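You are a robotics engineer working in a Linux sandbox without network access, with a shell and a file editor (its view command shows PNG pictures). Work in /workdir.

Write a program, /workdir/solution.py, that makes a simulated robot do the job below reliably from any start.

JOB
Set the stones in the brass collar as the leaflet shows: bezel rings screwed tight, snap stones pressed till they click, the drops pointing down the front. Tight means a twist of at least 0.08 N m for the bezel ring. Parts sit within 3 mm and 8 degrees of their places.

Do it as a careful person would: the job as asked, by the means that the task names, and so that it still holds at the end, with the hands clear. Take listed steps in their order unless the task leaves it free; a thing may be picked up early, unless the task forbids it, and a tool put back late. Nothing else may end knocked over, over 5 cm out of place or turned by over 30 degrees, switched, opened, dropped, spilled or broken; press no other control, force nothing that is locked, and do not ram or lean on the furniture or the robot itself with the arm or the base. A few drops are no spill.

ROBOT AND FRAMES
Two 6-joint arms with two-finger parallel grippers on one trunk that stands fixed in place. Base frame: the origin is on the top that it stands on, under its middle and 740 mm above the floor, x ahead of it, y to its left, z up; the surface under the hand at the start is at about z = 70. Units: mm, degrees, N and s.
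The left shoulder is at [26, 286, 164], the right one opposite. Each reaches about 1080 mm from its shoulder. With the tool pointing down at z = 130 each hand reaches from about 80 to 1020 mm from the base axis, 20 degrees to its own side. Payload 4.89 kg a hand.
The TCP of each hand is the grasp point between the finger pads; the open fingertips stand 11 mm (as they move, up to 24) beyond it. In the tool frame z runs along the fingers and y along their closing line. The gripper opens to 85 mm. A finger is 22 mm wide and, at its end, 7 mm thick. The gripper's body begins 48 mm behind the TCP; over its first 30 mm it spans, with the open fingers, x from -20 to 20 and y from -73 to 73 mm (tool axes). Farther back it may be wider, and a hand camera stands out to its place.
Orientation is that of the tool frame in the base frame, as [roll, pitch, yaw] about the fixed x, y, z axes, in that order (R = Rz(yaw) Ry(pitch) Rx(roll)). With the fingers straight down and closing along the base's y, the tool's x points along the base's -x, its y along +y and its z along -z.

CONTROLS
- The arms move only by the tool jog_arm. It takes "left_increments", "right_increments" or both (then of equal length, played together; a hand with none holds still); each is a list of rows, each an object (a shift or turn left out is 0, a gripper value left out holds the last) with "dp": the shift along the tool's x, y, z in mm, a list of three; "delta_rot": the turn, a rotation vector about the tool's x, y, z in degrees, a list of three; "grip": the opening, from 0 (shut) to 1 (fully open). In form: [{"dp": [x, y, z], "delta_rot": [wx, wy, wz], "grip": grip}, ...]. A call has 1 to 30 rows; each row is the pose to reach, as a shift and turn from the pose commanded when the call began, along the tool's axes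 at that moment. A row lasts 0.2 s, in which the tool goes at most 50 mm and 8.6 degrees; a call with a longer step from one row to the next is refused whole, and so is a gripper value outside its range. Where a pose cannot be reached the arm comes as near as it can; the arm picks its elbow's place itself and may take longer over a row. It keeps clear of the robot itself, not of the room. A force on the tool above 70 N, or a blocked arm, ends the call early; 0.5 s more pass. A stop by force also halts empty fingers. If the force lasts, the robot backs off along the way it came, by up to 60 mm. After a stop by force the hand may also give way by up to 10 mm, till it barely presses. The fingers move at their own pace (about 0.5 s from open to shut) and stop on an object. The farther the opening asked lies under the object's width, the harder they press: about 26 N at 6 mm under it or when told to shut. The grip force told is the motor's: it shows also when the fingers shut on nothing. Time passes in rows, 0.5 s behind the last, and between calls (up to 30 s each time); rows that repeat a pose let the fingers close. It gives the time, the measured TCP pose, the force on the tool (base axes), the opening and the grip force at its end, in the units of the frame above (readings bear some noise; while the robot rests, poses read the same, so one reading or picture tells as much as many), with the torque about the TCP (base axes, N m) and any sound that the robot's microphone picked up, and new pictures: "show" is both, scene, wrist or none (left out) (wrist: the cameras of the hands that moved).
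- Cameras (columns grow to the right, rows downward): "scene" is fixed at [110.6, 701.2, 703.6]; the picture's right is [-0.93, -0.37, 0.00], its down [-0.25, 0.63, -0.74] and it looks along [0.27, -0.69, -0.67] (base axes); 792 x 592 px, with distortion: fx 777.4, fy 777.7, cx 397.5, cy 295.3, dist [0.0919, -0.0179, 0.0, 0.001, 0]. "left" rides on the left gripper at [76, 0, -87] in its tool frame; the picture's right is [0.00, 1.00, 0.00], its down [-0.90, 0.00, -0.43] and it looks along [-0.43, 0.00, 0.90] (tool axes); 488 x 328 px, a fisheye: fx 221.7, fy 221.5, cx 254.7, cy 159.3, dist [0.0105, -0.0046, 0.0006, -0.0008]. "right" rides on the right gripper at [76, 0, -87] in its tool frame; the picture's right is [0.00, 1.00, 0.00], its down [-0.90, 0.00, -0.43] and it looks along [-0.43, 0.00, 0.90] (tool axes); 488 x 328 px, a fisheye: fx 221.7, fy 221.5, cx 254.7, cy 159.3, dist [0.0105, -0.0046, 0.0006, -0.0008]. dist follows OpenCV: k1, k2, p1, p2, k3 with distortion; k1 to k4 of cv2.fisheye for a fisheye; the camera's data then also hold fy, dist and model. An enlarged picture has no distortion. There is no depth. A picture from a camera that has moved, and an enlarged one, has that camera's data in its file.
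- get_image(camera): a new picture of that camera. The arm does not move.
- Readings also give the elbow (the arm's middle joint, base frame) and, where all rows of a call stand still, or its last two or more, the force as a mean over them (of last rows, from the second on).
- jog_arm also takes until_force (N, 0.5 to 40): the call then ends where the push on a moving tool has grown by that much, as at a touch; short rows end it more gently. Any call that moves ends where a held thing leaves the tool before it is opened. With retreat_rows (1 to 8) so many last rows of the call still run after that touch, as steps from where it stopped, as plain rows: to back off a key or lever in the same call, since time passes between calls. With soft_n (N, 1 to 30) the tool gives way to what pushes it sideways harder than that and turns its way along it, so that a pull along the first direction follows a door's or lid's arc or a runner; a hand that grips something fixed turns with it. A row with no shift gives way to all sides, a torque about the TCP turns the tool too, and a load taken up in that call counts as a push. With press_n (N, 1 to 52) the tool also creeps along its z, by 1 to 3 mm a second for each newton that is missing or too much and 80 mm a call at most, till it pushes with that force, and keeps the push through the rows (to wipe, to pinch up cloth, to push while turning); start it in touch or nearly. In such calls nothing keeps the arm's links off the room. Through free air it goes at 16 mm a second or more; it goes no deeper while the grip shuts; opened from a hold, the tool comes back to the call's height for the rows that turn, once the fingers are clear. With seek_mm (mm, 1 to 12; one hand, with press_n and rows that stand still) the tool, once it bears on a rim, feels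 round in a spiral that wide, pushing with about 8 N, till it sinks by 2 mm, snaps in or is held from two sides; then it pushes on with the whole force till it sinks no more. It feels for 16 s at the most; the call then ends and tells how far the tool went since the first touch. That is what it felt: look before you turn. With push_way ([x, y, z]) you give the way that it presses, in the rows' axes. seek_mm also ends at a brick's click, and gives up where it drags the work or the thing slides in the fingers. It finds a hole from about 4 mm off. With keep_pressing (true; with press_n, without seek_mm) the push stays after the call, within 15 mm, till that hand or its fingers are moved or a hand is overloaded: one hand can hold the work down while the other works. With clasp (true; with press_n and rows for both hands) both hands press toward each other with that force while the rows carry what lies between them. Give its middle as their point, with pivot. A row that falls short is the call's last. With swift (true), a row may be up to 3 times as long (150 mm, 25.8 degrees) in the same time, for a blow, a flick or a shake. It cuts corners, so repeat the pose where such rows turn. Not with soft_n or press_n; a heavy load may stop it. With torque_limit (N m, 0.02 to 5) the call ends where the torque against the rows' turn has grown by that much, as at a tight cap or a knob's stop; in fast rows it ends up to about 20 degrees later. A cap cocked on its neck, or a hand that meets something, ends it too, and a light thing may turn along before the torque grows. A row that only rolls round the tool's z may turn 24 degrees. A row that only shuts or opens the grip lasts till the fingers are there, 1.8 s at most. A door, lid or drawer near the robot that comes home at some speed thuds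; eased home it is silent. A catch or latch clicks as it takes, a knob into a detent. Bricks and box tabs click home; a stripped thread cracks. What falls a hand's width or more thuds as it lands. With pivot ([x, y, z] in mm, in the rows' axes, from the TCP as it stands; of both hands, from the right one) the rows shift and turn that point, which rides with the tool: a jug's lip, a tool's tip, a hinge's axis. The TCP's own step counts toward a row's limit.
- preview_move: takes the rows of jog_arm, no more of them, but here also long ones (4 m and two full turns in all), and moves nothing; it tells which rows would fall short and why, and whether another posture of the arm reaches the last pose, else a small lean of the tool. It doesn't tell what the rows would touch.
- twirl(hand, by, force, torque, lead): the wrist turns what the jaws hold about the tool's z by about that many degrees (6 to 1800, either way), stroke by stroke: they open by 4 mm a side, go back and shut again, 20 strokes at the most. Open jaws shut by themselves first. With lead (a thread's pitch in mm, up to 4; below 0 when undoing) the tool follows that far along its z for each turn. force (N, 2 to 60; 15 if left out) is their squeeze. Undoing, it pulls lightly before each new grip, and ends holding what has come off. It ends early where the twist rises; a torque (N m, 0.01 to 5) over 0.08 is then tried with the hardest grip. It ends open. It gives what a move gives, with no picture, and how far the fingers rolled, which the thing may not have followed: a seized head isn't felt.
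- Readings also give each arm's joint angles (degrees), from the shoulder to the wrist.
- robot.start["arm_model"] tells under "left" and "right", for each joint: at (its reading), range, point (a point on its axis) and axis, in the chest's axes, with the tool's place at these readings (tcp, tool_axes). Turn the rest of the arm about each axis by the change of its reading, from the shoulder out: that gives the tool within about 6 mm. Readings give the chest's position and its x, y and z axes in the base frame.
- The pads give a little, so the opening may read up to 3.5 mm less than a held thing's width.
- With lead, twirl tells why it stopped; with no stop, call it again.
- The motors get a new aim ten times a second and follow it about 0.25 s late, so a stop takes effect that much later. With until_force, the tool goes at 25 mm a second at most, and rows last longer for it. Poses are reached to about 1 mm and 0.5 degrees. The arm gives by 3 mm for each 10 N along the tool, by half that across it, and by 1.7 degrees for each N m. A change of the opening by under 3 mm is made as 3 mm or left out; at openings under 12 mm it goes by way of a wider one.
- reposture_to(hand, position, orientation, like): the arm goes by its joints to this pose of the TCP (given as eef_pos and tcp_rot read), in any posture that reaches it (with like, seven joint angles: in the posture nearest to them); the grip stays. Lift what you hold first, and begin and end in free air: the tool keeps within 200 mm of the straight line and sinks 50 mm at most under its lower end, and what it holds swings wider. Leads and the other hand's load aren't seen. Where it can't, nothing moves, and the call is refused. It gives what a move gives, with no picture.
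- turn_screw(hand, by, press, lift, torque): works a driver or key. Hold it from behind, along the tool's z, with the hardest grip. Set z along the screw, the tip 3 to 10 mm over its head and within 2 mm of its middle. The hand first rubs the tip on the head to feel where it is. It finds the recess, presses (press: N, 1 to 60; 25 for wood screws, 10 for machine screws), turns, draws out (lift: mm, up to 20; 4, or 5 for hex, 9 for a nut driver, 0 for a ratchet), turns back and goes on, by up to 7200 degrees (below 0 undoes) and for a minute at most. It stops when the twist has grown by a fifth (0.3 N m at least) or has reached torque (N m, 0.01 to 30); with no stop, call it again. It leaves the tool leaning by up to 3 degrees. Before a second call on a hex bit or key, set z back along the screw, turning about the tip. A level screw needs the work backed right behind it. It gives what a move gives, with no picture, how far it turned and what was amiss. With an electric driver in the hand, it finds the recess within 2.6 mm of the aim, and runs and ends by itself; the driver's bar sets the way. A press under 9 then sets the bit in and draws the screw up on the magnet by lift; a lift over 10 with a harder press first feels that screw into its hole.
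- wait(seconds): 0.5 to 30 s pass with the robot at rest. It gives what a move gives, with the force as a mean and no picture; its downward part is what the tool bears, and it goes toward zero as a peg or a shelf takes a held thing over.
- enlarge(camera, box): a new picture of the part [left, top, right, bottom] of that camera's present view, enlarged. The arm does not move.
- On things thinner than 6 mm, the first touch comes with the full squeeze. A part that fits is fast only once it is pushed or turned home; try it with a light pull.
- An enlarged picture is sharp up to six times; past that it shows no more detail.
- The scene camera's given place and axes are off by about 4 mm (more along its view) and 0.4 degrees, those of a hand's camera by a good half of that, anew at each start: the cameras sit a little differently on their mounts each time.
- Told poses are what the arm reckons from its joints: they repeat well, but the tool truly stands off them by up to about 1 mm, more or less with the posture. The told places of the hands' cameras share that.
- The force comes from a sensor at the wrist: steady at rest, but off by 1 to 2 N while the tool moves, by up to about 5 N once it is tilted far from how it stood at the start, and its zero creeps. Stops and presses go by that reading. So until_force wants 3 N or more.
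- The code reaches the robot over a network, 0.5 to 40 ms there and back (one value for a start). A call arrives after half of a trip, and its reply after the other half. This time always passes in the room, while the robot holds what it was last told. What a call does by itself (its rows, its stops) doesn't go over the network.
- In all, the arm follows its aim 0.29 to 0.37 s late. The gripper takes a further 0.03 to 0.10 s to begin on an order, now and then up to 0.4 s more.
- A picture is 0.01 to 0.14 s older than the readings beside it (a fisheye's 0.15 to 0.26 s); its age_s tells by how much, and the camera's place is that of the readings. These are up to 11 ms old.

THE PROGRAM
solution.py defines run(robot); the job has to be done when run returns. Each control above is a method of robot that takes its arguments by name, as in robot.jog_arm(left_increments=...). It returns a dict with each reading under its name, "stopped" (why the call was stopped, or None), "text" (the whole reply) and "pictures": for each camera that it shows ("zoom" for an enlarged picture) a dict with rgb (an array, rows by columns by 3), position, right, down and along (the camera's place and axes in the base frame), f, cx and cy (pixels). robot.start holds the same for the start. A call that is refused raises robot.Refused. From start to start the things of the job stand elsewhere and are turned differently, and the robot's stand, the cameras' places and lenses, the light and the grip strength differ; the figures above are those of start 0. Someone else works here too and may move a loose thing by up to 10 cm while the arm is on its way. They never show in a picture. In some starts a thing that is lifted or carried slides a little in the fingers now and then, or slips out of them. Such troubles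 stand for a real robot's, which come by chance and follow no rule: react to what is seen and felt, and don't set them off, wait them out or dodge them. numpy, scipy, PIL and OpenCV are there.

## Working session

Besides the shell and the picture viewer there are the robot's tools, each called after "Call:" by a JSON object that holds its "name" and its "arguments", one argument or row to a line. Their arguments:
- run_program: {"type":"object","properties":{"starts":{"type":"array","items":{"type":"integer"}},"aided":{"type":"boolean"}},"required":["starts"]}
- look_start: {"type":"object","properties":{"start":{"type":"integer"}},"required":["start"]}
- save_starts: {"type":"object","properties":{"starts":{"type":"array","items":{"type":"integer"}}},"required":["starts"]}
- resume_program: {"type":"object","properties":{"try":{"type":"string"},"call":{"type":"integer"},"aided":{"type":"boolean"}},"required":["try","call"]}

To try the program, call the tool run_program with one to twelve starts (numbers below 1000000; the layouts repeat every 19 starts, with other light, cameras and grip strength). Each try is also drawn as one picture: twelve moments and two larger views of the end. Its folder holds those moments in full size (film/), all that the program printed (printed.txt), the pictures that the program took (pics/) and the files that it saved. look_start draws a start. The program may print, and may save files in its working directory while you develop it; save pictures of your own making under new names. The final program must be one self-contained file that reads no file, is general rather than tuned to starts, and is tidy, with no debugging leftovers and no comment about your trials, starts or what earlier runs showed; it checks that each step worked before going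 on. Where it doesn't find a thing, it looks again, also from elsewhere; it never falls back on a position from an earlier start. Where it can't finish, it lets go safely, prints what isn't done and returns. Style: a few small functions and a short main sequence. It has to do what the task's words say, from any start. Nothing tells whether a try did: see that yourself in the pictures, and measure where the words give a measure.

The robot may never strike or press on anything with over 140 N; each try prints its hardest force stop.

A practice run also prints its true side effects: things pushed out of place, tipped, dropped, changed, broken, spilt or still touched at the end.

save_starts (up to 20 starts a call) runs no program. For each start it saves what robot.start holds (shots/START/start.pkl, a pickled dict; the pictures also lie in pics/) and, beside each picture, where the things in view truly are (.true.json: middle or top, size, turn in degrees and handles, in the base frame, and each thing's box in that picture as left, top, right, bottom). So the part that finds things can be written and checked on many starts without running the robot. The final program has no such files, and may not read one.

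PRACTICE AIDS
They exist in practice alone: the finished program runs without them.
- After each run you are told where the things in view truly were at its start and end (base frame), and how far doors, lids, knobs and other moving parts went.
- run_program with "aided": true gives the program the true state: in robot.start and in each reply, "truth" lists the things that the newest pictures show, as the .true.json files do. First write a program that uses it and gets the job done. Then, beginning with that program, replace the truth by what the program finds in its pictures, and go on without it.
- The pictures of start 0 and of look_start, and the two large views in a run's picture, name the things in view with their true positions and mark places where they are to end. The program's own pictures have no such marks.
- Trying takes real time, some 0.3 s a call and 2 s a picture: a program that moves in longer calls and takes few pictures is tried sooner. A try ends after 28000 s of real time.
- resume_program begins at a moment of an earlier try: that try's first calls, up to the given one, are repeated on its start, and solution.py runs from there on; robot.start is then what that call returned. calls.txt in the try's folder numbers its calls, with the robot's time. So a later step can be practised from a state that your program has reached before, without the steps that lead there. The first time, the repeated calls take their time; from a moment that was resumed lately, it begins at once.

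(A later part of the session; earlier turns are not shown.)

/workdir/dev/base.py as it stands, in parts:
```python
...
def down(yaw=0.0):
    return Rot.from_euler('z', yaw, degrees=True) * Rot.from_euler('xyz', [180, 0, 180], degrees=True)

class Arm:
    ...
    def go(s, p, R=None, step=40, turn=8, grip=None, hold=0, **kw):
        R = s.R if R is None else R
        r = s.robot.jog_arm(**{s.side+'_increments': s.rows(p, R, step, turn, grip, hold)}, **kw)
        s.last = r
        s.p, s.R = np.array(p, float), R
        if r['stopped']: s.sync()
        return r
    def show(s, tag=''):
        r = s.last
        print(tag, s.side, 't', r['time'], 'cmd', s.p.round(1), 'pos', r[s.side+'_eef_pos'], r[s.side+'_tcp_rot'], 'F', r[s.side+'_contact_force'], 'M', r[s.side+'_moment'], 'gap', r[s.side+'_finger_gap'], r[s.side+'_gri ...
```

Call:
{"name": "run_program", "arguments": {
  "starts": [2],
  "aided": true
}}

```text
start 2: the program ran to its end; ended at 9 s after 9 calls; force stops 0; side effects: none; picture: runs/003_start2/film.png
truly, at the start (base frame, mm): turquoise stone middle [233.0, 170.0, 12.0], turned -63.0 degrees; lapis stone middle [237.0, 284.0, 12.0], turned -63.0 degrees; turquoise stone middle [211.0, 215.0, 12.0], turned -63.0 degrees; bezel ring middle [285.0, 314.0, 11.0], turned -63.0 degrees; bezel ring middle [310.0, 265.0, 11.0], turned -63.0 degrees; bezel ring middle [335.0, 216.0, 11.0], turned -63.0 degrees; pink drop snap stone middle [198.0, -251.0, 10.0], turned -86.0 degrees; pink drop snap stone middle [201.0, -301.0, 10.0], turned -86.0 degrees; red snap stone middle [208.0, -350.0, 10.0], turned -86.0 degrees; red snap stone middle [286.0, -245.0, 10.0], turned -86.0 degrees; pearl snap stone middle [289.0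, -295.0, 10.0], turned -86.0 degrees; pearl snap stone middle [293.0, -345.0, 10.0], turned -86.0 degrees; leaflet middle [633.0, -122.0, 203.0], turned -90.0 degrees; amethyst stone middle [282.0, 195.0, 12.0], turned -63.0 degrees; stone tray middle [260.0, 240.0, 5.0], turned -63.0 degrees; brass collar middle [310.0, -50.0, 25.0], turned -90.0 degrees
truly, at the end (base frame, mm): turquoise stone middle [233.0, 170.0, 12.0], turned -63.0 degrees; lapis stone middle [237.0, 284.0, 12.0], turned -63.0 degrees; turquoise stone middle [211.0, 215.0, 12.0], turned -63.0 degrees; bezel ring middle [285.0, 314.0, 11.0], turned -63.0 degrees; bezel ring middle [310.0, 265.0, 11.0], turned -63.0 degrees; bezel ring middle [335.0, 216.0, 11.0], turned -63.0 degrees; pink drop snap stone middle [198.0, -251.0, 10.0], turned -86.0 degrees; pink drop snap stone middle [201.0, -301.0, 10.0], turned -86.0 degrees; red snap stone middle [208.0, -350.0, 10.0], turned -86.0 degrees; red snap stone middle [286.0, -245.0, 10.0], turned -86.0 degrees; pearl snap stone middle [289.0, -295.0, 10.0], turned -86.0 degrees; pearl snap stone middle [293.0, -345.0, 10.0], turned -86.0 degrees; brass collar middle [310.0, -50.0, 25.0], turned -90.0 degrees; amethyst stone middle [282.0, 195.0, 12.0], turned -63.0 degrees; setting tray middle [244.0, -298.0, 5.0], turned -86.0 degrees; leaflet middle [633.0, -122.0, 203.0], turned -90.0 degrees
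re': [233.0, 170.0, 12.0], 'size': [23.0, 23.0, 15.0], 'yaw': -63.0, 'tilt': 0, 'foot_top_z': [4.0, 19.0]}
{'name': 'lapis stone', 'centre': [237.0, 284.0, 12.0], 'size': [23.0, 23.0, 15.0], 'yaw': -63.0, 'tilt': 0, 'foot_top_z': [4.0, 19.0]}
{'name': 'turquoise stone', 'centre': [211.0, 215.0, 12.0], 'size': [23.0, 23.0, 15.0], 'yaw': -63.0, 'tilt': 0, 'foot_top_z': [4.0, 19.0]}
{'name': 'bezel ring', 'centre': [285.0, 314.0, 11.0], 'size': [33.0, 33.0, 14.0], 'yaw': -63.0, 'tilt': 0, 'foot_top_z': [4.0, 18.0]}
{'name': 'bezel ring', 'centre': [310.0, 265.0, 11.0], 'size': [33.0, 33.0, 14.0], 'yaw': -63.0, 'tilt': 0, 'foot_top_z': [4.0, 18.0]}
{'name': 'bezel ring', 'centre': [335.0, 216.0, 11.0], 'size': [33.0, 33.0, 14.0], 'yaw': -63.0, 'tilt': 0, 'foot_top_z': [4.0, 18.0]}
{'name': 'pink drop snap stone', 'centre': [198.0, -251.0, 10.0], 'size': [17.0, 24.0, 12.0], 'yaw': -86.0, 'tilt': 0, 'foot_top_z': [4.0, 16.0]}
{'name': 'pink drop snap stone', 'centre': [201.0, -301.0, 10.0], 'size': [17.0, 24.0, 12.0], 'yaw': -86.0, 'tilt': 0, 'foot_top_z': [4.0, 16.0]}
{'name': 'red snap stone', 'centre': [208.0, -350.0, 10.0], 'size': [17.0, 17.0, 12.0], 'yaw': -86.0, 'tilt': 0, 'foot_top_z': [4.0, 16.0]}
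{'name': 'red snap stone', 'centre': [286.0, -245.0, 10.0], 'size': [17.0, 17.0, 12.0], 'yaw': -86.0, 'tilt': 0, 'foot_top_z': [4.0, 16.0]}
{'name': 'pearl snap stone', 'centre': [289.0, -295.0, 10.0], 'size': [14.0, 14.0, 12.0], 'yaw': -86.0, 'tilt': 0, 'foot_top_z': [4.0, 16.0]}
{'name': 'pearl snap stone', 'centre': [293.0, -345.0, 10.0], 'size': [14.0, 14.0, 12.0], 'yaw': -86.0, 'tilt': 0, 'foot_top_z': [4.0, 16.0]}
{'name': 'brass collar', 'centre': [310.0, -50.0, 25.0], 'size': [192.0, 205.0, 7.0], 'yaw': -90.0, 'tilt': 0, 'foot_top_z': [21.0, 28.0]}
{'name': 'amethyst stone', 'centre': [282.0, 195.0, 12.0], 'size': [23.0, 23.0, 15.0], 'yaw': -63.0, 'tilt': 0, 'foot_top_z': [4.0, 19.0]}
{'name': 'setting tray', 'centre': [244.0, -298.0, 5.0], 'size': [170.0, 180.0, 9.0], 'yaw': -86.0, 'tilt': 0, 'foot_top_z': [0.0, 9.0]}
{'name': 'leaflet', 'centre': [633.0, -122.0, 203.0], 'size': [420.0, 193.0, 265.0], 'yaw': -90.0, 'tilt': 0, 'foot_top_z': [70.0, 335.0]}
1.99 times; it has an f, cx and cy of its own
{'position': array([267.8, -50.3, 310.9]), 'right': array([-8.0e-04,  1.0e+00, -2.2e-03]), 'down': array([1.0e+00, 8.0e-04, 8.7e-03]), 'along': array([ 0.0087, -0.0022, -1.    ]), 'f': 441.2, 'cx': 243.0, 'cy': 241.9, 'age_s': 0.191, 'rgb': (488, 488, 3)}
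```

```bash
cd /workdir && ls -R runs/003_start2 && cat runs/003_start2/calls.txt && grep -v "^{'name" runs/003_start2/printed.txt
```

```text
runs/003_start2:
calls.txt
film
film.png
pics
printed.txt
solution.py

runs/003_start2/film:
00_0s.png
01_0s.png
02_0s.png
03_6s.png
04_6s.png
05_6s.png
06_6s.png
07_6s.png
08_6s.png
09_9s.png
10_9s.png
11_9s.png

runs/003_start2/pics:
000_left.json
000_left.png
000_right.json
000_right.png
000_scene.json
000_scene.png
003_zoom.json
003_zoom.png
006_left.json
006_left.png
007_zoom.json
007_zoom.png
009_left.json
009_left.png
010_zoom.json
010_zoom.png
1 1.7 s jog_arm
2 3.4 s jog_arm
3 3.4 s enlarge
4 6.3 s jog_arm
5 6.4 s get_image
6 6.4 s enlarge
7 8.9 s jog_arm
8 8.9 s get_image
9 8.9 s enlarge
dict_keys(['stopped', 'text', 'time', 'left_eef_pos', 'left_tcp_rot', 'left_contact_force', 'left_moment', 'left_finger_gap', 'left_grip_force', 'left_joint angles', 'left_elbow', 'right_eef_pos', 'right_tcp_rot', 'right_contact_force', 'right_moment', 'right_finger_gap', 'right_grip_force', 'right_joint angles', 'right_elbow', 'chest position', 'chest axes', 'head pan, tilt', 'truth', 'pictures', 'arm_model'])
 left t 1.7 cmd [400. 300. 300.] pos [399.3, 300.3, 299.7] [-179.8, 0.2, 180.0] F [0.6, -1.0, -0.2] M [0.16, 0.08, 0.02] gap 85.2 0.1 stopped None
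 right t 3.4 cmd [ 400. -350.  300.] pos [399.8, -349.9, 299.7] [-180.0, 0.2, 179.9] F [0.1, 0.3, -0.1] M [-0.05, 0.01, -0.01] gap 85.2 0.0 stopped None
time: 3.4
left_eef_pos: [399.6, 300.2, 299.9]
left_tcp_rot: [-180.0, 0.0, 179.9]
left_contact_force: [0.2, -1.3, -0.5]
left_moment: [0.2, 0.02, 0.0]
left_finger_gap: 85.2
left_grip_force: 0.0
left_joint angles: [-2.4, -21.7, 0.0, 114.2, 92.5, 90.0, -2.5]
left_elbow: [-96.9, 406.1, 559.0]
right_eef_pos: [399.8, -349.9, 299.7]
right_tcp_rot: [-180.0, 0.2, 179.9]
right_contact_force: [0.1, 0.3, -0.1]
right_moment: [-0.05, 0.01, -0.01]
right_finger_gap: 85.2
right_grip_force: 0.0
right_joint angles: [-11.0, -23.9, 0.0, 115.6, 91.8, 90.0, -11.0]
right_elbow: [-108.0, -379.9, 552.0]
right joints allow a turn about the tool's z of: [180.0, -160.0]
chest position: [-0.1, 0.0, 163.9]
chest axes: [[1.0, -0.0001, 0.0], [0.0001, 1.0, 0.0], [0.0, 0.0, 1.0]]
head pan, tilt: [-11.6, 66.9]
3.35 times; it has an f, cx and cy of its own
{'position': array([-102.5,  -11.8,  838.9]), 'right': array([-0.2008, -0.9796,  0.    ]), 'down': array([-0.901 ,  0.1846, -0.3927]), 'along': array([ 0.3847, -0.0788, -0.9197]), 'f': 1325.6, 'cx': 469.5, 'cy': 957.4, 'age_s': 0.037, 'rgb': (588, 792, 3)}
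 left t 6.3 cmd [ 450. -100.  260.] pos [449.6, -99.6, 260.6] [179.9, 39.9, 179.9] F [0.7, -0.4, -0.2] M [0.0, 0.05, 0.06] gap 85.2 0.1 stopped None
1.07 times; it has an f, cx and cy of its own
{'position': array([336. , -99.9, 278.6]), 'right': array([0.0017, 1.    , 0.0012]), 'down': array([ 0.4171, -0.0019,  0.9089]), 'along': array([ 0.9089, -0.0011, -0.4171]), 'f': 237.6, 'cx': 255.4, 'cy': 349.1, 'age_s': 0.189, 'rgb': (488, 488, 3)}
 left t 8.9 cmd [300. -50. 200.] pos [300.1, -49.9, 200.2] [-179.9, -24.9, 180.0] F [1.6, -0.5, -0.3] M [0.09, 0.26, -0.05] gap 85.2 0.1 stopped None
dict_keys(['stopped', 'text', 'taken', 'truth', 'pictures'])
1.99 times; it has an f, cx and cy of its own
{'position': array([267.8, -50.3, 310.9]), 'right': array([-8.0e-04,  1.0e+00, -2.2e-03]), 'down': array([1.0e+00, 8.0e-04, 8.7e-03]), 'along': array([ 0.0087, -0.0022, -1.    ]), 'f': 441.2, 'cx': 243.0, 'cy': 241.9, 'age_s': 0.191, 'rgb': (488, 488, 3)}
```

View /workdir/runs/003_start2/film.png

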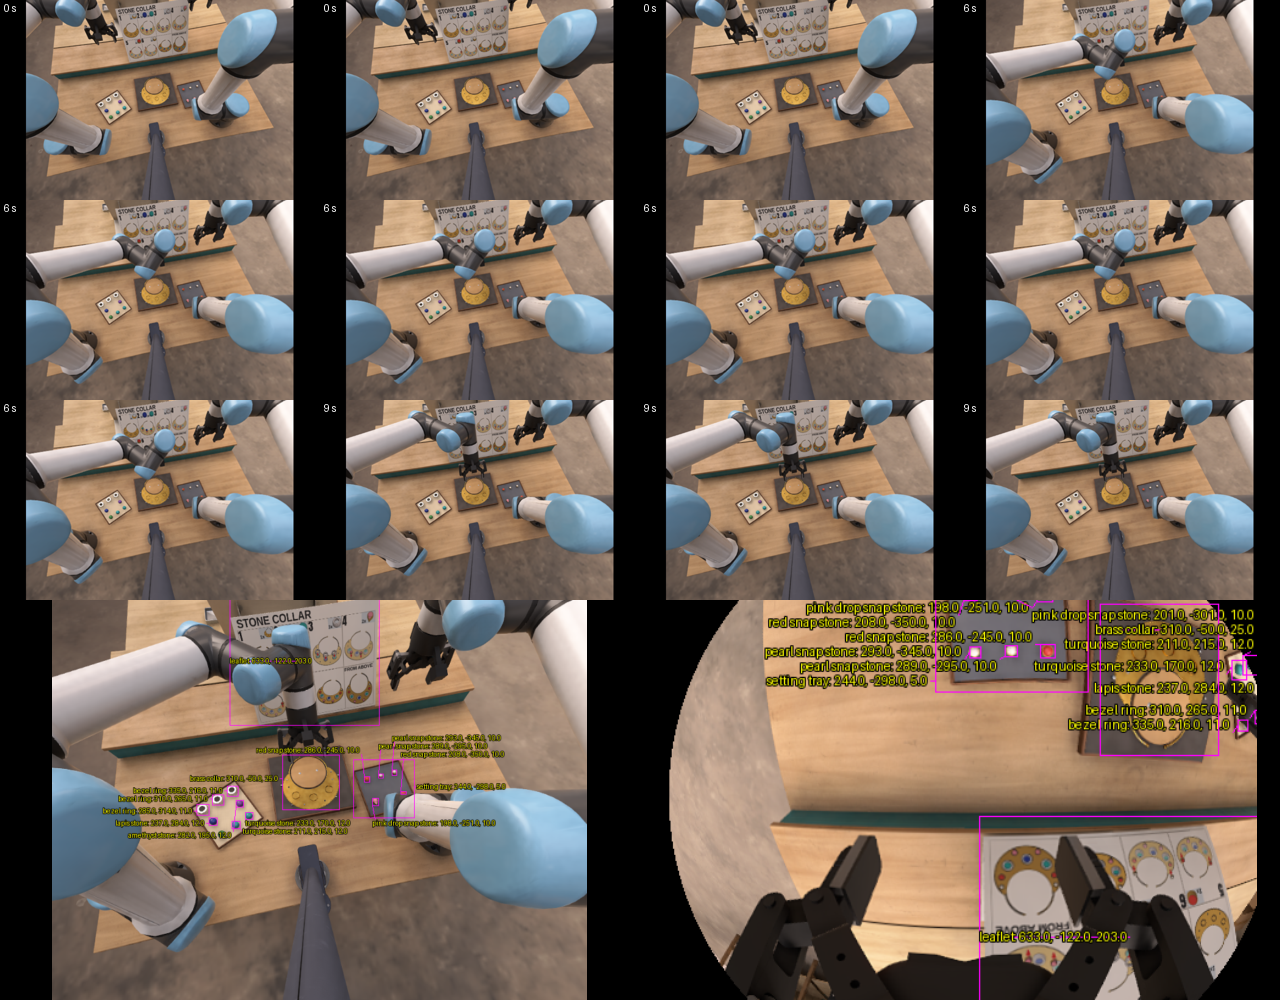

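View /workdir/runs/003_start2/pics/003_zoom.png

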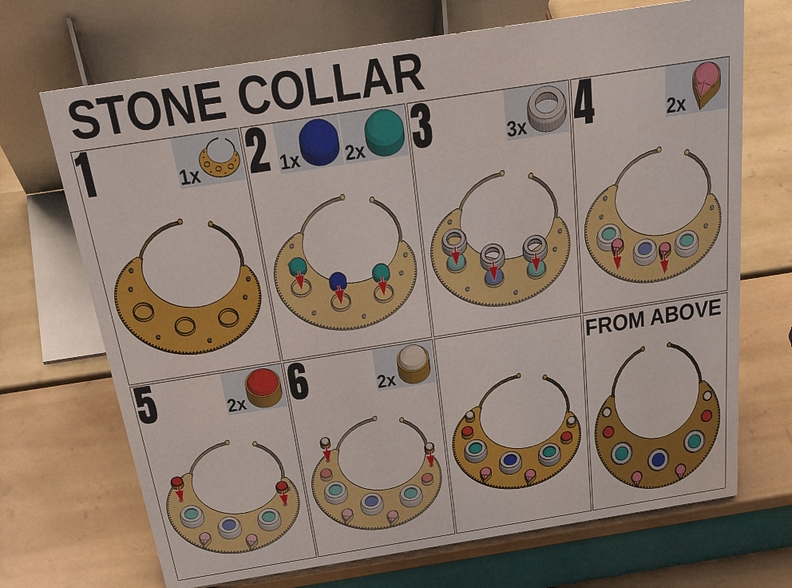

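View /workdir/runs/003_start2/pics/010_zoom.png

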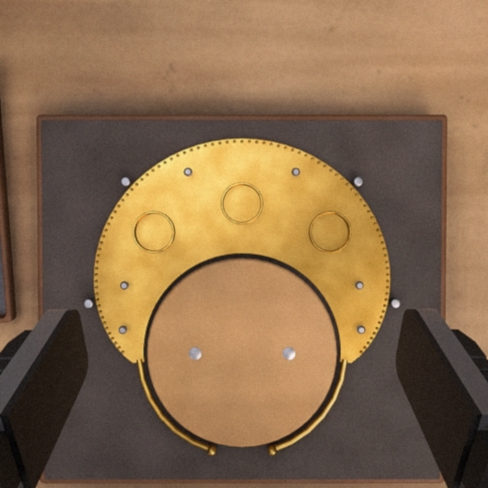

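```bash
cd /workdir && cat >> dev/base.py <<'EOF'

def project(cam, P):
    d = np.atleast_2d(np.asarray(P, float)) - cam['position']
    x, y, z = d@cam['right'], d@cam['down'], d@cam['along']
    if cam.get('model') == 'fisheye':
        r = np.hypot(x, y); th = np.arctan2(r, z); k = cam['dist']
        td = th*(1+k[0]*th**2+k[1]*th**4+k[2]*th**6+k[3]*th**8)
        s = td/np.maximum(r, 1e-9)
        return np.c_[cam['cx']+cam['f']*x*s, cam['cy']+cam['fy']*y*s]
    x, y = x/z, y/z
    if 'dist' in cam:
        k = cam['dist']; r2 = x*x+y*y; s = 1+k[0]*r2+k[1]*r2*r2
        x, y = x*s, y*s
    return np.c_[cam['cx']+cam['f']*x, cam['cy']+cam.get('fy', cam['f'])*y]

def wristcam(arm):
    c = dict(arm.robot.start['pictures'][arm.side])
    R0 = Rot.from_euler('xyz', arm.robot.start[arm.side+'_tcp_rot'], degrees=True)
    p0 = np.array(arm.robot.start[arm.side+'_eef_pos'])
    D = arm.R*R0.inv()
    c['position'] = arm.p + D.apply(c['position']-p0)
    for k in ('right','down','along'): c[k] = D.apply(c[k])
    return c

def zoom(arm, P, half):
    u, v = project(wristcam(arm), P)[0]
    return arm.robot.enlarge(camera=arm.side, box=[int(u-half), int(v-half), int(u+half), int(v+half)])
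EOF
cat dev/base.py > solution.py; cat >> solution.py <<'EOF'

def run(robot):
    L, R = Arm(robot,'left'), Arm(robot,'right')
    L.go([400,300,300], down()); L.show()
    R.go([400,-350,300], down()); R.show()
    cam = robot.start['pictures']['scene']
    robot.enlarge(camera='scene', box=[390,85,490,160])
    robot.enlarge(camera='scene', box=[380,15,480,90])
    # collar, close
    L.go([260,-50,100], down()); L.show()
    zoom(L,[247,-50,25],35)
    zoom(L,[228,-14,25],30)
    L.go([290,-50,70], Rot.from_euler('y',-25,degrees=True)*down()); L.show()
    zoom(L,[247,-50,25],45)
    L.go([330,-50,70], Rot.from_euler('y',-25,degrees=True)*down()); L.show()
    zoom(L,[300,28,25],40)
    L.go([330,200,150], down()); L.show()
    L.go([335,216,70], down()); L.show()
    zoom(L,[335,216,11],40)
    zoom(L,[282,195,11],45)
    L.go([330,300,200], down()); L.show()
    R.go([230,-280,150], down()); R.show()
    R.go([220,-275,70], down()); R.show()
    zoom(R,[198,-251,11],40)
    zoom(R,[286,-245,11],25)
    zoom(R,[289,-295,11],25)
    robot.get_image(camera='right')
EOF
```

```text
(no output)
```

Call:
{"name": "run_program", "arguments": {
  "starts": [2]
}}

```text
start 2: the program ran to its end; ended at 17 s after 22 calls; force stops 0; side effects: none; picture: runs/004_start2/film.png
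truly, at the start (base frame, mm): turquoise stone middle [233.0, 170.0, 12.0], turned -63.0 degrees; lapis stone middle [237.0, 284.0, 12.0], turned -63.0 degrees; turquoise stone middle [211.0, 215.0, 12.0], turned -63.0 degrees; bezel ring middle [285.0, 314.0, 11.0], turned -63.0 degrees; bezel ring middle [310.0, 265.0, 11.0], turned -63.0 degrees; bezel ring middle [335.0, 216.0, 11.0], turned -63.0 degrees; pink drop snap stone middle [198.0, -251.0, 10.0], turned -86.0 degrees; pink drop snap stone middle [201.0, -301.0, 10.0], turned -86.0 degrees; red snap stone middle [208.0, -350.0, 10.0], turned -86.0 degrees; red snap stone middle [286.0, -245.0, 10.0], turned -86.0 degrees; pearl snap stone middle [289.0, -295.0, 10.0], turned -86.0 degrees; pearl snap stone middle [293.0, -345.0, 10.0], turned -86.0 degrees; leaflet middle [633.0, -122.0, 203.0], turned -90.0 degrees; amethyst stone middle [282.0, 195.0, 12.0], turned -63.0 degrees; stone tray middle [260.0, 240.0, 5.0], turned -63.0 degrees; brass collar middle [310.0, -50.0, 25.0], turned -90.0 degrees
truly, at the end (base frame, mm): turquoise stone middle [233.0, 170.0, 12.0], turned -63.0 degrees; lapis stone middle [237.0, 284.0, 12.0], turned -63.0 degrees; turquoise stone middle [211.0, 215.0, 12.0], turned -63.0 degrees; bezel ring middle [285.0, 314.0, 11.0], turned -63.0 degrees; bezel ring middle [310.0, 265.0, 11.0], turned -63.0 degrees; bezel ring middle [335.0, 216.0, 11.0], turned -63.0 degrees; pink drop snap stone middle [198.0, -251.0, 10.0], turned -86.0 degrees; pink drop snap stone middle [201.0, -301.0, 10.0], turned -86.0 degrees; red snap stone middle [208.0, -350.0, 10.0], turned -86.0 degrees; red snap stone middle [286.0, -245.0, 10.0], turned -86.0 degrees; pearl snap stone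 middle [289.0, -295.0, 10.0], turned -86.0 degrees; pearl snap stone middle [293.0, -345.0, 10.0], turned -86.0 degrees; setting tray middle [244.0, -298.0, 5.0], turned -86.0 degrees; stone tray middle [260.0, 240.0, 5.0], turned -63.0 degrees; amethyst stone middle [282.0, 195.0, 12.0], turned -63.0 degrees; jade stone middle [188.0, 259.0, 12.0], turned -63.0 degrees
 left t 1.7 cmd [400. 300. 300.] pos [399.7, 299.8, 300.1] [-179.8, 0.2, 180.0] F [0.4, -0.7, 0.0] M [0.11, 0.06, 0.0] gap 85.2 0.1 stopped None
 right t 3.4 cmd [ 400. -350.  300.] pos [399.6, -349.5, 300.1] [-179.9, 0.2, 179.9] F [0.1, -0.1, -0.2] M [0.01, 0.02, -0.01] gap 85.2 0.2 stopped None
 left t 6.4 cmd [260. -50. 100.] pos [259.9, -50.0, 100.0] [179.8, 0.1, 179.9] F [0.7, -0.3, -0.4] M [0.03, 0.11, -0.01] gap 85.2 0.1 stopped None
 left t 7.9 cmd [290. -50.  70.] pos [291.1, -49.6, 70.3] [179.9, 24.8, -180.0] F [-0.1, -1.1, -0.7] M [0.13, -0.09, 0.09] gap 85.2 0.1 stopped None
 left t 8.8 cmd [330. -50.  70.] pos [330.6, -50.0, 69.9] [179.9, 24.8, -180.0] F [0.5, -0.9, -1.1] M [0.09, -0.05, 0.07] gap 85.2 0.1 stopped None
 left t 10.9 cmd [330. 200. 150.] pos [329.5, 199.8, 149.9] [-179.7, 0.1, -179.9] F [0.6, -1.0, -0.1] M [0.17, 0.06, -0.02] gap 85.2 0.0 stopped None
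 left t 12.2 cmd [335. 216.  70.] pos [335.5, 215.9, 69.7] [180.0, 0.0, -179.9] F [-0.2, -0.7, -0.8] M [0.11, -0.05, 0.0] gap 85.2 0.1 stopped None
 left t 13.8 cmd [330. 300. 200.] pos [329.3, 299.8, 199.8] [-179.9, 0.2, -179.9] F [-0.1, -1.0, -0.5] M [0.16, -0.05, -0.01] gap 85.2 0.1 stopped None
 right t 15.7 cmd [ 230. -280.  150.] pos [229.4, -280.3, 149.9] [-179.9, 0.1, 179.9] F [-0.5, 0.2, 0.2] M [-0.03, -0.09, 0.0] gap 85.2 0.1 stopped None
 right t 16.8 cmd [ 220. -275.   70.] pos [224.0, -276.9, 105.9] [180.0, 0.0, -180.0] F [-0.4, 0.1, 0.5] M [-0.04, -0.07, 0.02] gap 85.2 0.1 stopped None
```

```bash
cd /workdir && ls runs/004_start2/pics/*.png && cat > dev/mont.py <<'EOF'
import sys
from PIL import Image, ImageDraw
out, cols = sys.argv[1], int(sys.argv[2]); fs = sys.argv[3:]
import os
sc=float(os.environ.get('S',1))
ims=[Image.open(f).convert('RGB') for f in fs]
ims=[i.resize((int(i.width*sc),int(i.height*sc)),Image.LANCZOS) for i in ims]
w=max(i.width for i in ims); h=max(i.height for i in ims)
W=Image.new('RGB',(w*cols,h*((len(ims)+cols-1)//cols)))
for j,i in enumerate(ims):
    ImageDraw.Draw(i).text((3,3),fs[j].split('/')[-1],fill=(0,255,0))
    W.paste(i,((j%cols)*w,(j//cols)*h))
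W.save(out)
EOF
cd runs/004_start2/pics; f=(*_zoom.png); python3 /workdir/dev/mont.py /workdir/pics/a.png 2 ${f[@]:0:2};  python3 /workdir/dev/mont.py /workdir/pics/b.png 3 ${f[@]:2}
```

```text
runs/004_start2/pics/000_left.png
runs/004_start2/pics/000_right.png
runs/004_start2/pics/000_scene.png
runs/004_start2/pics/003_zoom.png
runs/004_start2/pics/004_zoom.png
runs/004_start2/pics/007_zoom.png
runs/004_start2/pics/008_zoom.png
runs/004_start2/pics/010_zoom.png
runs/004_start2/pics/012_zoom.png
runs/004_start2/pics/016_zoom.png
runs/004_start2/pics/017_zoom.png
runs/004_start2/pics/021_zoom.png
runs/004_start2/pics/022_zoom.png
runs/004_start2/pics/023_zoom.png
runs/004_start2/pics/024_right.png
```

View /workdir/pics/a.png

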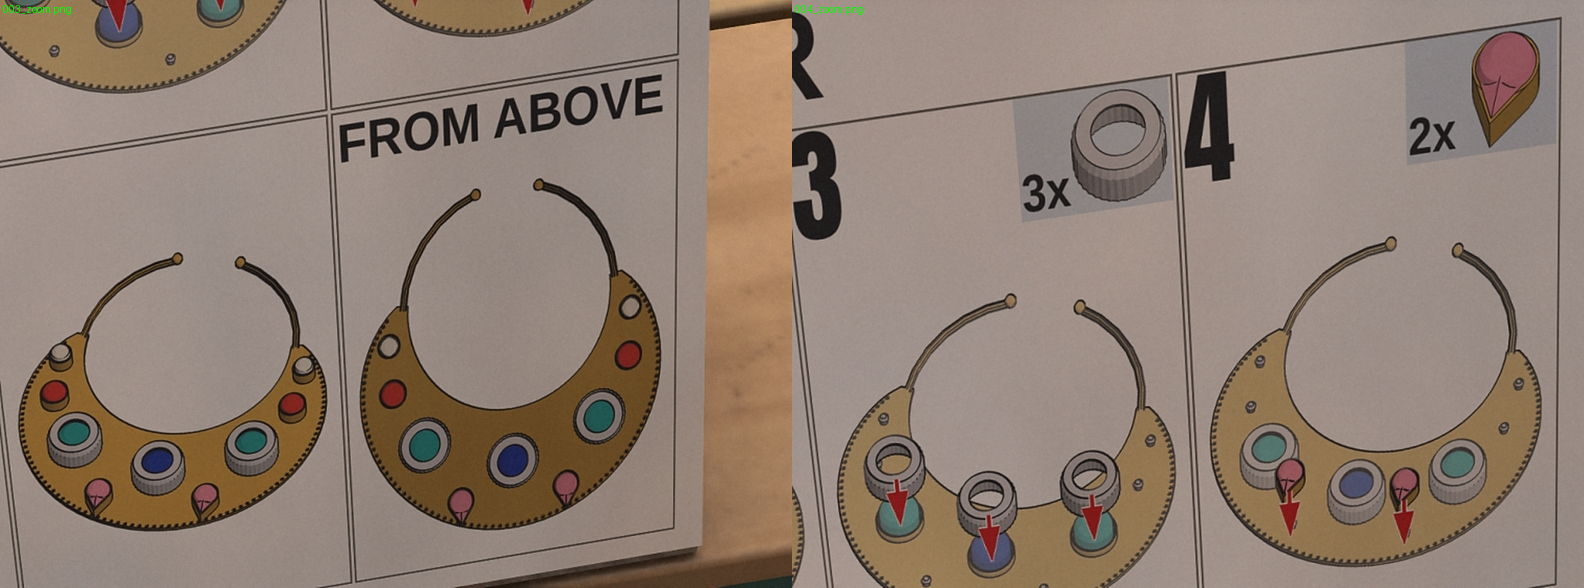

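View /workdir/pics/b.png

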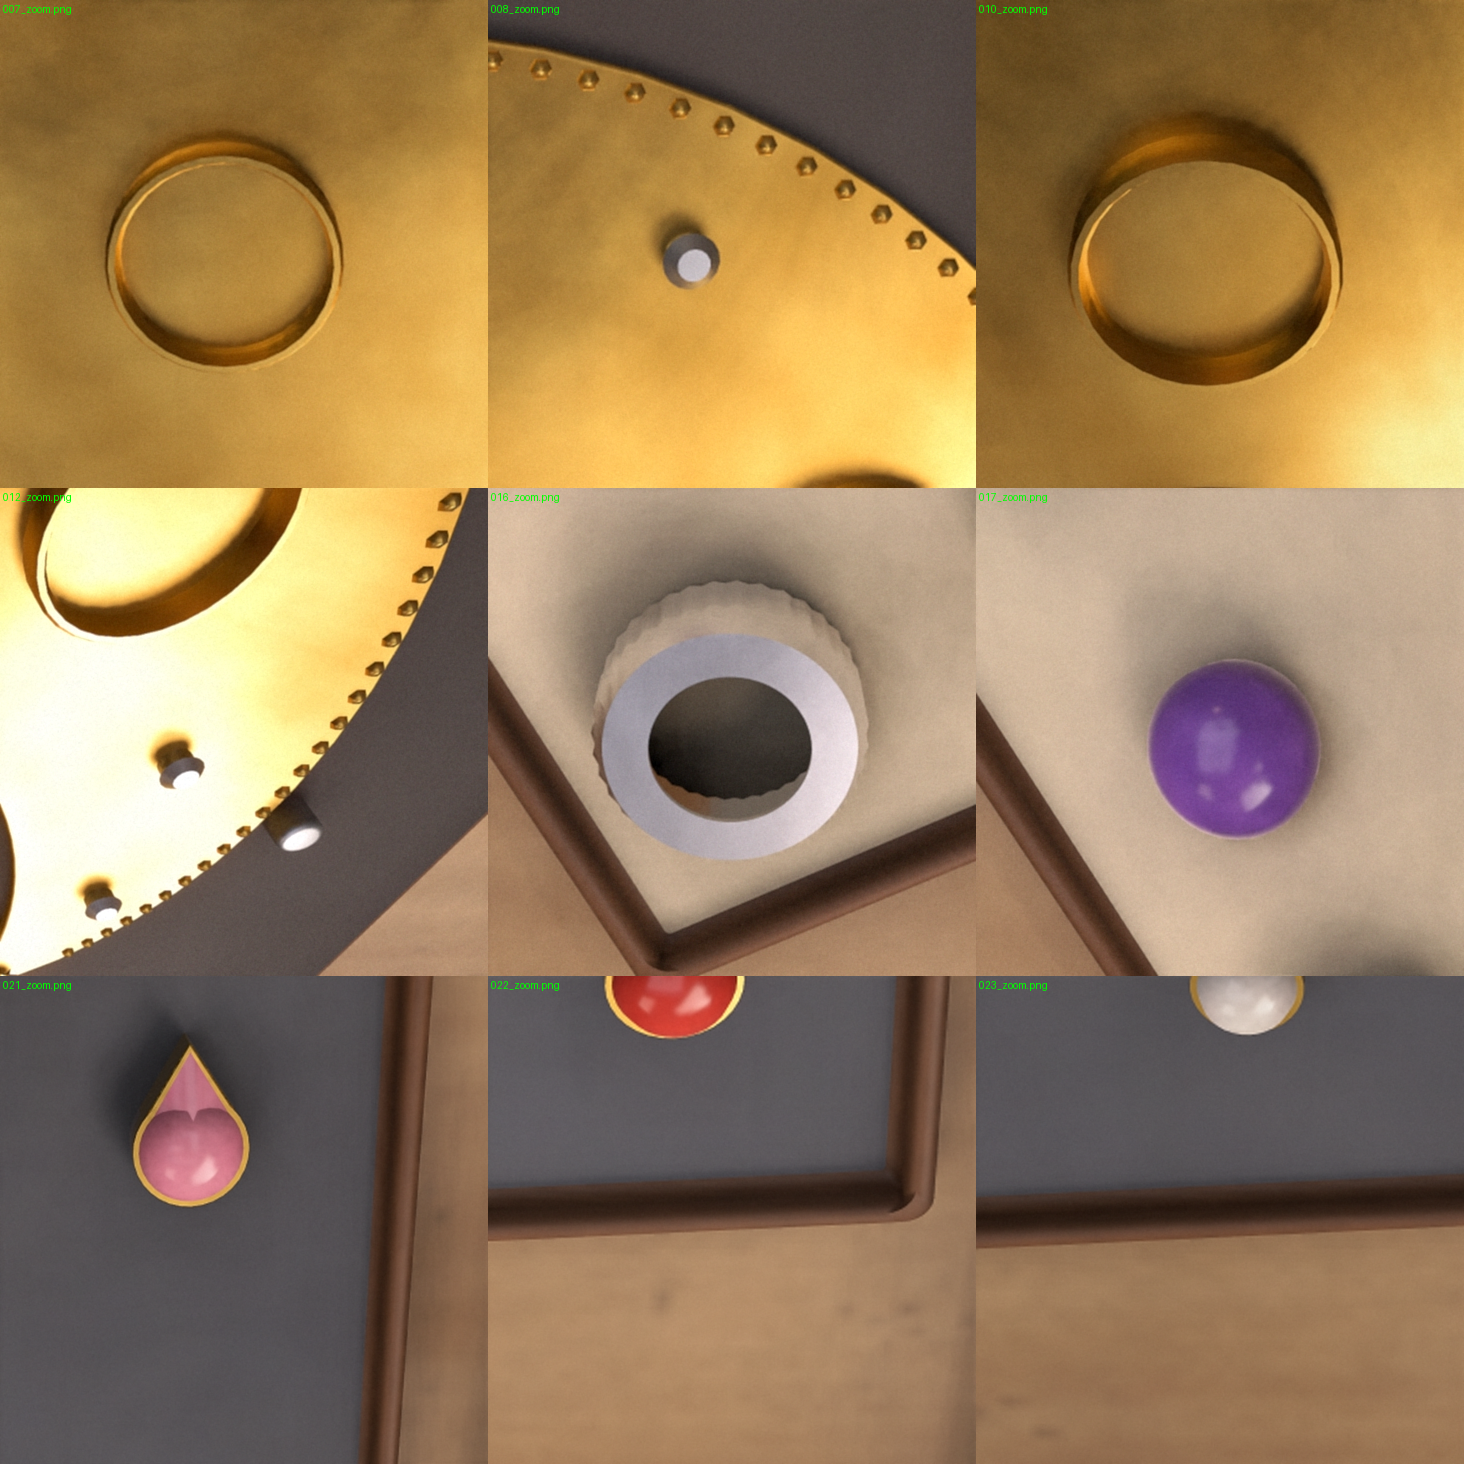

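```bash
cd /workdir && python3 -c "
import json,pickle,numpy as np
for i in range(19):
    T={}
    for c in ['scene','left','right']:
        for t in json.load(open(f'shots/{i}/pics/000_{c}.true.json'))['things']:
            T[(t['name'],tuple(t['centre']))]=t
    a=[(k[0][:3],int(k[1][0]),int(k[1][1])) for k,t in T.items() if ('stone' in k[0] or 'ring' in k[0]) and 'tray' not in k[0] and 'snap' not in k[0] and k[0][:3] not in ('ame','jad')]
    b=[(k[0][:3],int(k[1][0]),int(k[1][1])) for k,t in T.items() if 'snap' in k[0]]
    yb=[t['yaw'] for k,t in T.items() if 'snap' in k[0]][:1]
    dl=min([np.hypot(x-60,y-420) for _,x,y in a]); dr=min([np.hypot(x-60,y+420) for _,x,y in b] or [0])
    print(i,' '.join(f'{n}{x},{y}' for n,x,y in a),'|',' '.join(f'{n}{x},{y}' for n,x,y in b),yb,int(dl),int(dr))
"
cat dev/base.py > solution.py; cat >> solution.py <<'EOF'

def pv(A, pts):
    rows=[]
    for p,R in pts:
        rows.append(dict(dp=A.R.inv().apply(np.array(p,float)-A.p).tolist(), delta_rot=(A.R.inv()*R).as_rotvec(degrees=True).tolist()))
    return A.robot.preview_move(**{A.side+'_increments':rows})
def run(robot):
    L, R = Arm(robot,'left'), Arm(robot,'right')
    L.go([450,300,300], down()); L.show()
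    R.go([400,-300,300], down()); R.show()
    import time
    for yaw in [0,-90,90,170]:
        r=pv(R,[([220,-275,200],down(yaw)),([220,-275,30],down(yaw))]); print(yaw, {k:v for k,v in r.items()})
    r=pv(R,[([300,100,200],down(0)),([200,330,200],down(90)),([200,330,30],down(90))]); print(r)
    r=pv(R,[([300,100,200],down(0)),([200,330,200],down(0)),([200,330,30],down(0))]); print(r)
EOF
```

```text
0 tur271,192 lap356,268 tur287,239 bez410,254 bez392,202 bez374,150 | pin205,-303 pin216,-352 red231,-400 red291,-283 pea302,-332 pea314,-381 [-77.0] 290 170
1 tur169,170 lap230,267 tur172,220 bez286,269 bez283,214 bez279,159 | pin241,-244 pin240,-294 red244,-344 red329,-244 pea329,-294 pea329,-344 [-90.0] 228 199
2 tur233,170 lap237,284 tur211,215 bez285,314 bez310,265 bez335,216 | pin198,-251 pin201,-301 red208,-350 red286,-245 pea289,-295 pea293,-345 [-86.0] 223 163
3 tur326,163 lap373,267 tur322,213 bez429,276 bez433,221 bez437,166 | pin201,-290 pin196,-340 red196,-390 red289,-298 pea285,-347 pea280,-397 [-95.0] 333 139
4 tur169,189 lap212,294 tur164,238 bez267,306 bez274,251 bez280,197 | pin297,-275 pin280,-322 red267,-371 red381,-305 pea364,-352 pea347,-400 [-110.0] 197 212
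5 tur312,258 lap331,371 tur296,305 bez383,394 bez401,342 bez418,290 | pin173,-159 pin163,-208 red156,-257 red260,-178 pea249,-226 pea239,-275 [-102.0] 262 189
6 tur229,311 lap320,379 tur249,356 bez373,361 bez350,311 bez328,261 | pin171,-152 pin158,-201 red149,-250 red257,-175 pea244,-223 pea231,-272 [-105.0] 199 191
7 tur319,171 lap404,248 tur335,218 bez458,234 bez440,182 bez422,130 | pin214,-247 pin218,-297 red225,-347 red302,-240 pea306,-290 pea310,-340 [-85.0] 341 180
8 tur208,183 lap273,277 tur213,233 bez329,276 bez323,222 bez318,167 | pin258,-268 pin229,-309 red203,-351 red330,-320 pea301,-361 pea271,-401 [-126.0] 241 158
9 tur202,297 lap278,382 tur213,345 bez333,374 bez321,320 bez309,267 | pin122,-183 pin129,-232 red141,-281 red210,-169 pea217,-219 pea225,-268 [-81.0] 170 160
10 tur257,180 lap329,269 tur266,229 bez385,264 bez375,210 bez366,156 | pin231,-255 pin220,-304 red212,-354 red317,-275 pea306,-324 pea295,-372 [-103.0] 280 165
11 tur152,134 lap228,219 tur164,183 bez284,211 bez272,158 bez259,104 | pin218,-319 pin208,-367 red201,-417 red305,-337 pea295,-386 pea284,-435 [-102.0] 258 141
12 tur253,198 lap290,306 tur244,247 bez344,321 bez354,266 bez363,212 | pin242,-203 pin245,-253 red251,-303 red331,-199 pea333,-249 pea336,-299 [-87.0] 252 223
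13 tur274,113 lap260,227 tur245,154 bez302,264 bez335,219 bez367,175 | pin364,-310 pin354,-359 red347,-409 red451,-328 pea441,-377 pea430,-426 [-102.0] 277 287
14 tur203,213 lap285,292 tur218,261 bez340,281 bez324,228 bez307,176 | pin232,-264 pin207,-307 red186,-352 red309,-308 pea284,-351 pea259,-395 [-120.0] 224 143
15 tur194,123 lap199,237 tur172,167 bez247,266 bez271,217 bez296,168 | pin310,-330 pin294,-377 red281,-425 red394,-359 pea378,-406 pea362,-453 [-109.0] 229 221
16 tur128,121 lap157,231 tur116,169 bez211,249 bez224,196 bez237,143 | pin218,-264 pin227,-314 red240,-362 red306,-249 pea315,-298 pea324,-347 [-80.0] 212 189
17 tur192,260 lap261,351 tur199,309 bez317,347 bez309,293 bez301,239 | pin157,-143 pin136,-189 red119,-235 red238,-180 pea217,-226 pea196,-271 [-115.0] 177 194
18 tur348,153 lap386,260 tur340,202 bez440,275 bez449,220 bez458,166 | pin203,-295 pin214,-343 red229,-391 red290,-275 pea301,-324 pea312,-372 [-77.0] 354 171
```

Call:
{"name": "run_program", "arguments": {
  "starts": [2]
}}

```text
start 2: the program ran to its end; ended at 4 s after 8 calls; force stops 0; side effects: none; picture: runs/005_start2/film.png
truly, at the start (base frame, mm): turquoise stone middle [233.0, 170.0, 12.0], turned -63.0 degrees; lapis stone middle [237.0, 284.0, 12.0], turned -63.0 degrees; turquoise stone middle [211.0, 215.0, 12.0], turned -63.0 degrees; bezel ring middle [285.0, 314.0, 11.0], turned -63.0 degrees; bezel ring middle [310.0, 265.0, 11.0], turned -63.0 degrees; bezel ring middle [335.0, 216.0, 11.0], turned -63.0 degrees; pink drop snap stone middle [198.0, -251.0, 10.0], turned -86.0 degrees; pink drop snap stone middle [201.0, -301.0, 10.0], turned -86.0 degrees; red snap stone middle [208.0, -350.0, 10.0], turned -86.0 degrees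; red snap stone middle [286.0, -245.0, 10.0], turned -86.0 degrees; pearl snap stone middle [289.0, -295.0, 10.0], turned -86.0 degrees; pearl snap stone middle [293.0, -345.0, 10.0], turned -86.0 degrees; leaflet middle [633.0, -122.0, 203.0], turned -90.0 degrees; amethyst stone middle [282.0, 195.0, 12.0], turned -63.0 degrees; stone tray middle [260.0, 240.0, 5.0], turned -63.0 degrees; brass collar middle [310.0, -50.0, 25.0], turned -90.0 degrees
truly, at the end (base frame, mm): turquoise stone middle [233.0, 170.0, 12.0], turned -63.0 degrees; lapis stone middle [237.0, 284.0, 12.0], turned -63.0 degrees; turquoise stone middle [211.0, 215.0, 12.0], turned -63.0 degrees; bezel ring middle [285.0, 314.0, 11.0], turned -63.0 degrees; bezel ring middle [310.0, 265.0, 11.0], turned -63.0 degrees; bezel ring middle [335.0, 216.0, 11.0], turned -63.0 degrees; pink drop snap stone middle [198.0, -251.0, 10.0], turned -86.0 degrees; pink drop snap stone middle [201.0, -301.0, 10.0], turned -86.0 degrees; red snap stone middle [208.0, -350.0, 10.0], turned -86.0 degrees; red snap stone middle [286.0, -245.0, 10.0], turned -86.0 degrees; pearl snap stone middle [289.0, -295.0, 10.0], turned -86.0 degrees; pearl snap stone middle [293.0, -345.0, 10.0], turned -86.0 degrees; leaflet middle [633.0, -122.0, 203.0], turned -90.0 degrees; setting tray middle [244.0, -298.0, 5.0], turned -86.0 degrees; amethyst stone middle [282.0, 195.0, 12.0], turned -63.0 degrees; stone tray middle [260.0, 240.0, 5.0], turned -63.0 degrees
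 from here; it does with the tool turned by [0.0, 15.0, 0.0] degrees about the base axes)", 'right hand would fall short': "row 2 (row 2: the arm would meet the robot's body; short by 31.0 mm and 0.0 degrees; no clear posture reaches the last pose from here; it does with the tool turned by [0.0, 15.0, 0.0] degrees about the base axes)", 'pictures': {}}
90 {'stopped': None, 'text': "right hand would fall short: row 2 (row 2: the arm would meet the robot's body; short by 31.0 mm and 0.0 degrees; no clear posture reaches the last pose from here; it does with the tool turned by [0.0, -15.0, 0.0] degrees about the base axes)", 'right hand would fall short': "row 2 (row 2: the arm would meet the robot's body; short by 31.0 mm and 0.0 degrees; no clear posture reaches the last pose from here; it does with the tool turned by [0.0, -15.0, 0.0] degrees about the base axes)", 'pictures': {}}
170 {'stopped': None, 'text': "right hand would fall short: row 2 (row 2: the arm would meet the robot's body; short by 31.0 mm and 0.0 degrees; no clear posture reaches the last pose from here; it does with the tool turned by [-3.0, -15.0, 0.0] degrees about the base axes)", 'right hand would fall short': "row 2 (row 2: the arm would meet the robot's body; short by 31.0 mm and 0.0 degrees; no clear posture reaches the last pose from here; it does with the tool turned by [-3.0, -15.0, 0.0] degrees about the base axes)", 'pictures': {}}
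{'stopped': None, 'text': 'right hand would fall short: row 3 (row 3: the arm would meet the other arm; short by 147.0 mm and 0.0 degrees; no clear posture reaches the last pose from here; it does with the tool turned by [-11.0, 11.0, 0.0] degrees about the base axes)', 'right hand would fall short': 'row 3 (row 3: the arm would meet the other arm; short by 147.0 mm and 0.0 degrees; no clear posture reaches the last pose from here; it does with the tool turned by [-11.0, 11.0, 0.0] degrees about the base axes)', 'pictures': {}}
{'stopped': None, 'text': 'right hand would fall short: row 3 (row 3: the arm would meet the other arm; short by 131.0 mm and 0.0 degrees; no clear posture reaches the last pose from here; it does with the tool turned by [0.0, 30.0, 0.0] degrees about the base axes)', 'right hand would fall short': 'row 3 (row 3: the arm would meet the other arm; short by 131.0 mm and 0.0 degrees; no clear posture reaches the last pose from here; it does with the tool turned by [0.0, 30.0, 0.0] degrees about the base axes)', 'pictures': {}}
```

```bash
cd /workdir && cat dev/base.py > solution.py; cat >> solution.py <<'EOF'

def pv(A, pts):
    rows=[]
    for p,R in pts:
        rows.append(dict(dp=A.R.inv().apply(np.array(p,float)-A.p).tolist(), delta_rot=(A.R.inv()*R).as_rotvec(degrees=True).tolist()))
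    r = A.robot.preview_move(**{A.side+'_increments':rows})
    t = r['text']
    if 'would fall short: row' not in t: 
        return 'ok' if pv.n else t
    import re
    m = re.findall(r"row (\d+): ([^;]*); short by ([\d.]+) mm and ([\d.]+)", t)
    return ','.join(f"{a}:{b[-12:]}:{c}" for a,b,c,d in m[:1]) or t
pv.n=0
def run(robot):
    L, R = Arm(robot,'left'), Arm(robot,'right')
    L.go([400,300,300], down()); L.show()
    R.go([400,-300,300], down()); R.show()
    print(pv(R,[([300,-300,300],down())])); pv.n=1
    print('own arm')
    for d in (220,240,260):
        for a in (0,30,60):
            p=[60+d*np.cos(np.radians(a)),-420+d*np.sin(np.radians(a))]
            print(d,a,[pv(R,[([380,-250,200],down(y)),(p+[150],down(y)),(p+[26],down(y))]) for y in (0,-90,90)])
    R.go([300,-200,500]); R.go([130,-190,590]); R.show(); print(R.last['right_joint angles'])
    L.go([330,0,200]); L.show()
    print('cross')
    for p in [(141,-281),(119,-235),(122,-183),(129,-232),(149,-250),(156,-257),(186,-352),(196,-390),(201,-417),(208,-350),(229,-391),(259,-395),(284,-435),(281,-425),(310,-330)]:
        p=list(p)
        print(p,[pv(L,[([330,-100,150],down(y)),(p+[120],down(y)),(p+[26],down(y))]) for y in (0,-45,-90,-135,45,90,135)])
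    print('collar')
    for p in [(200,0),(200,150),(228,-140),(230,200)]:
        p=list(p)
        print(p,[pv(L,[([330,0,150],down(y)),(p+[120],down(y)),(p+[44],down(y))]) for y in (0,-90,90)])
    print(L.last['text'])
EOF
```

```text
(no output)
```

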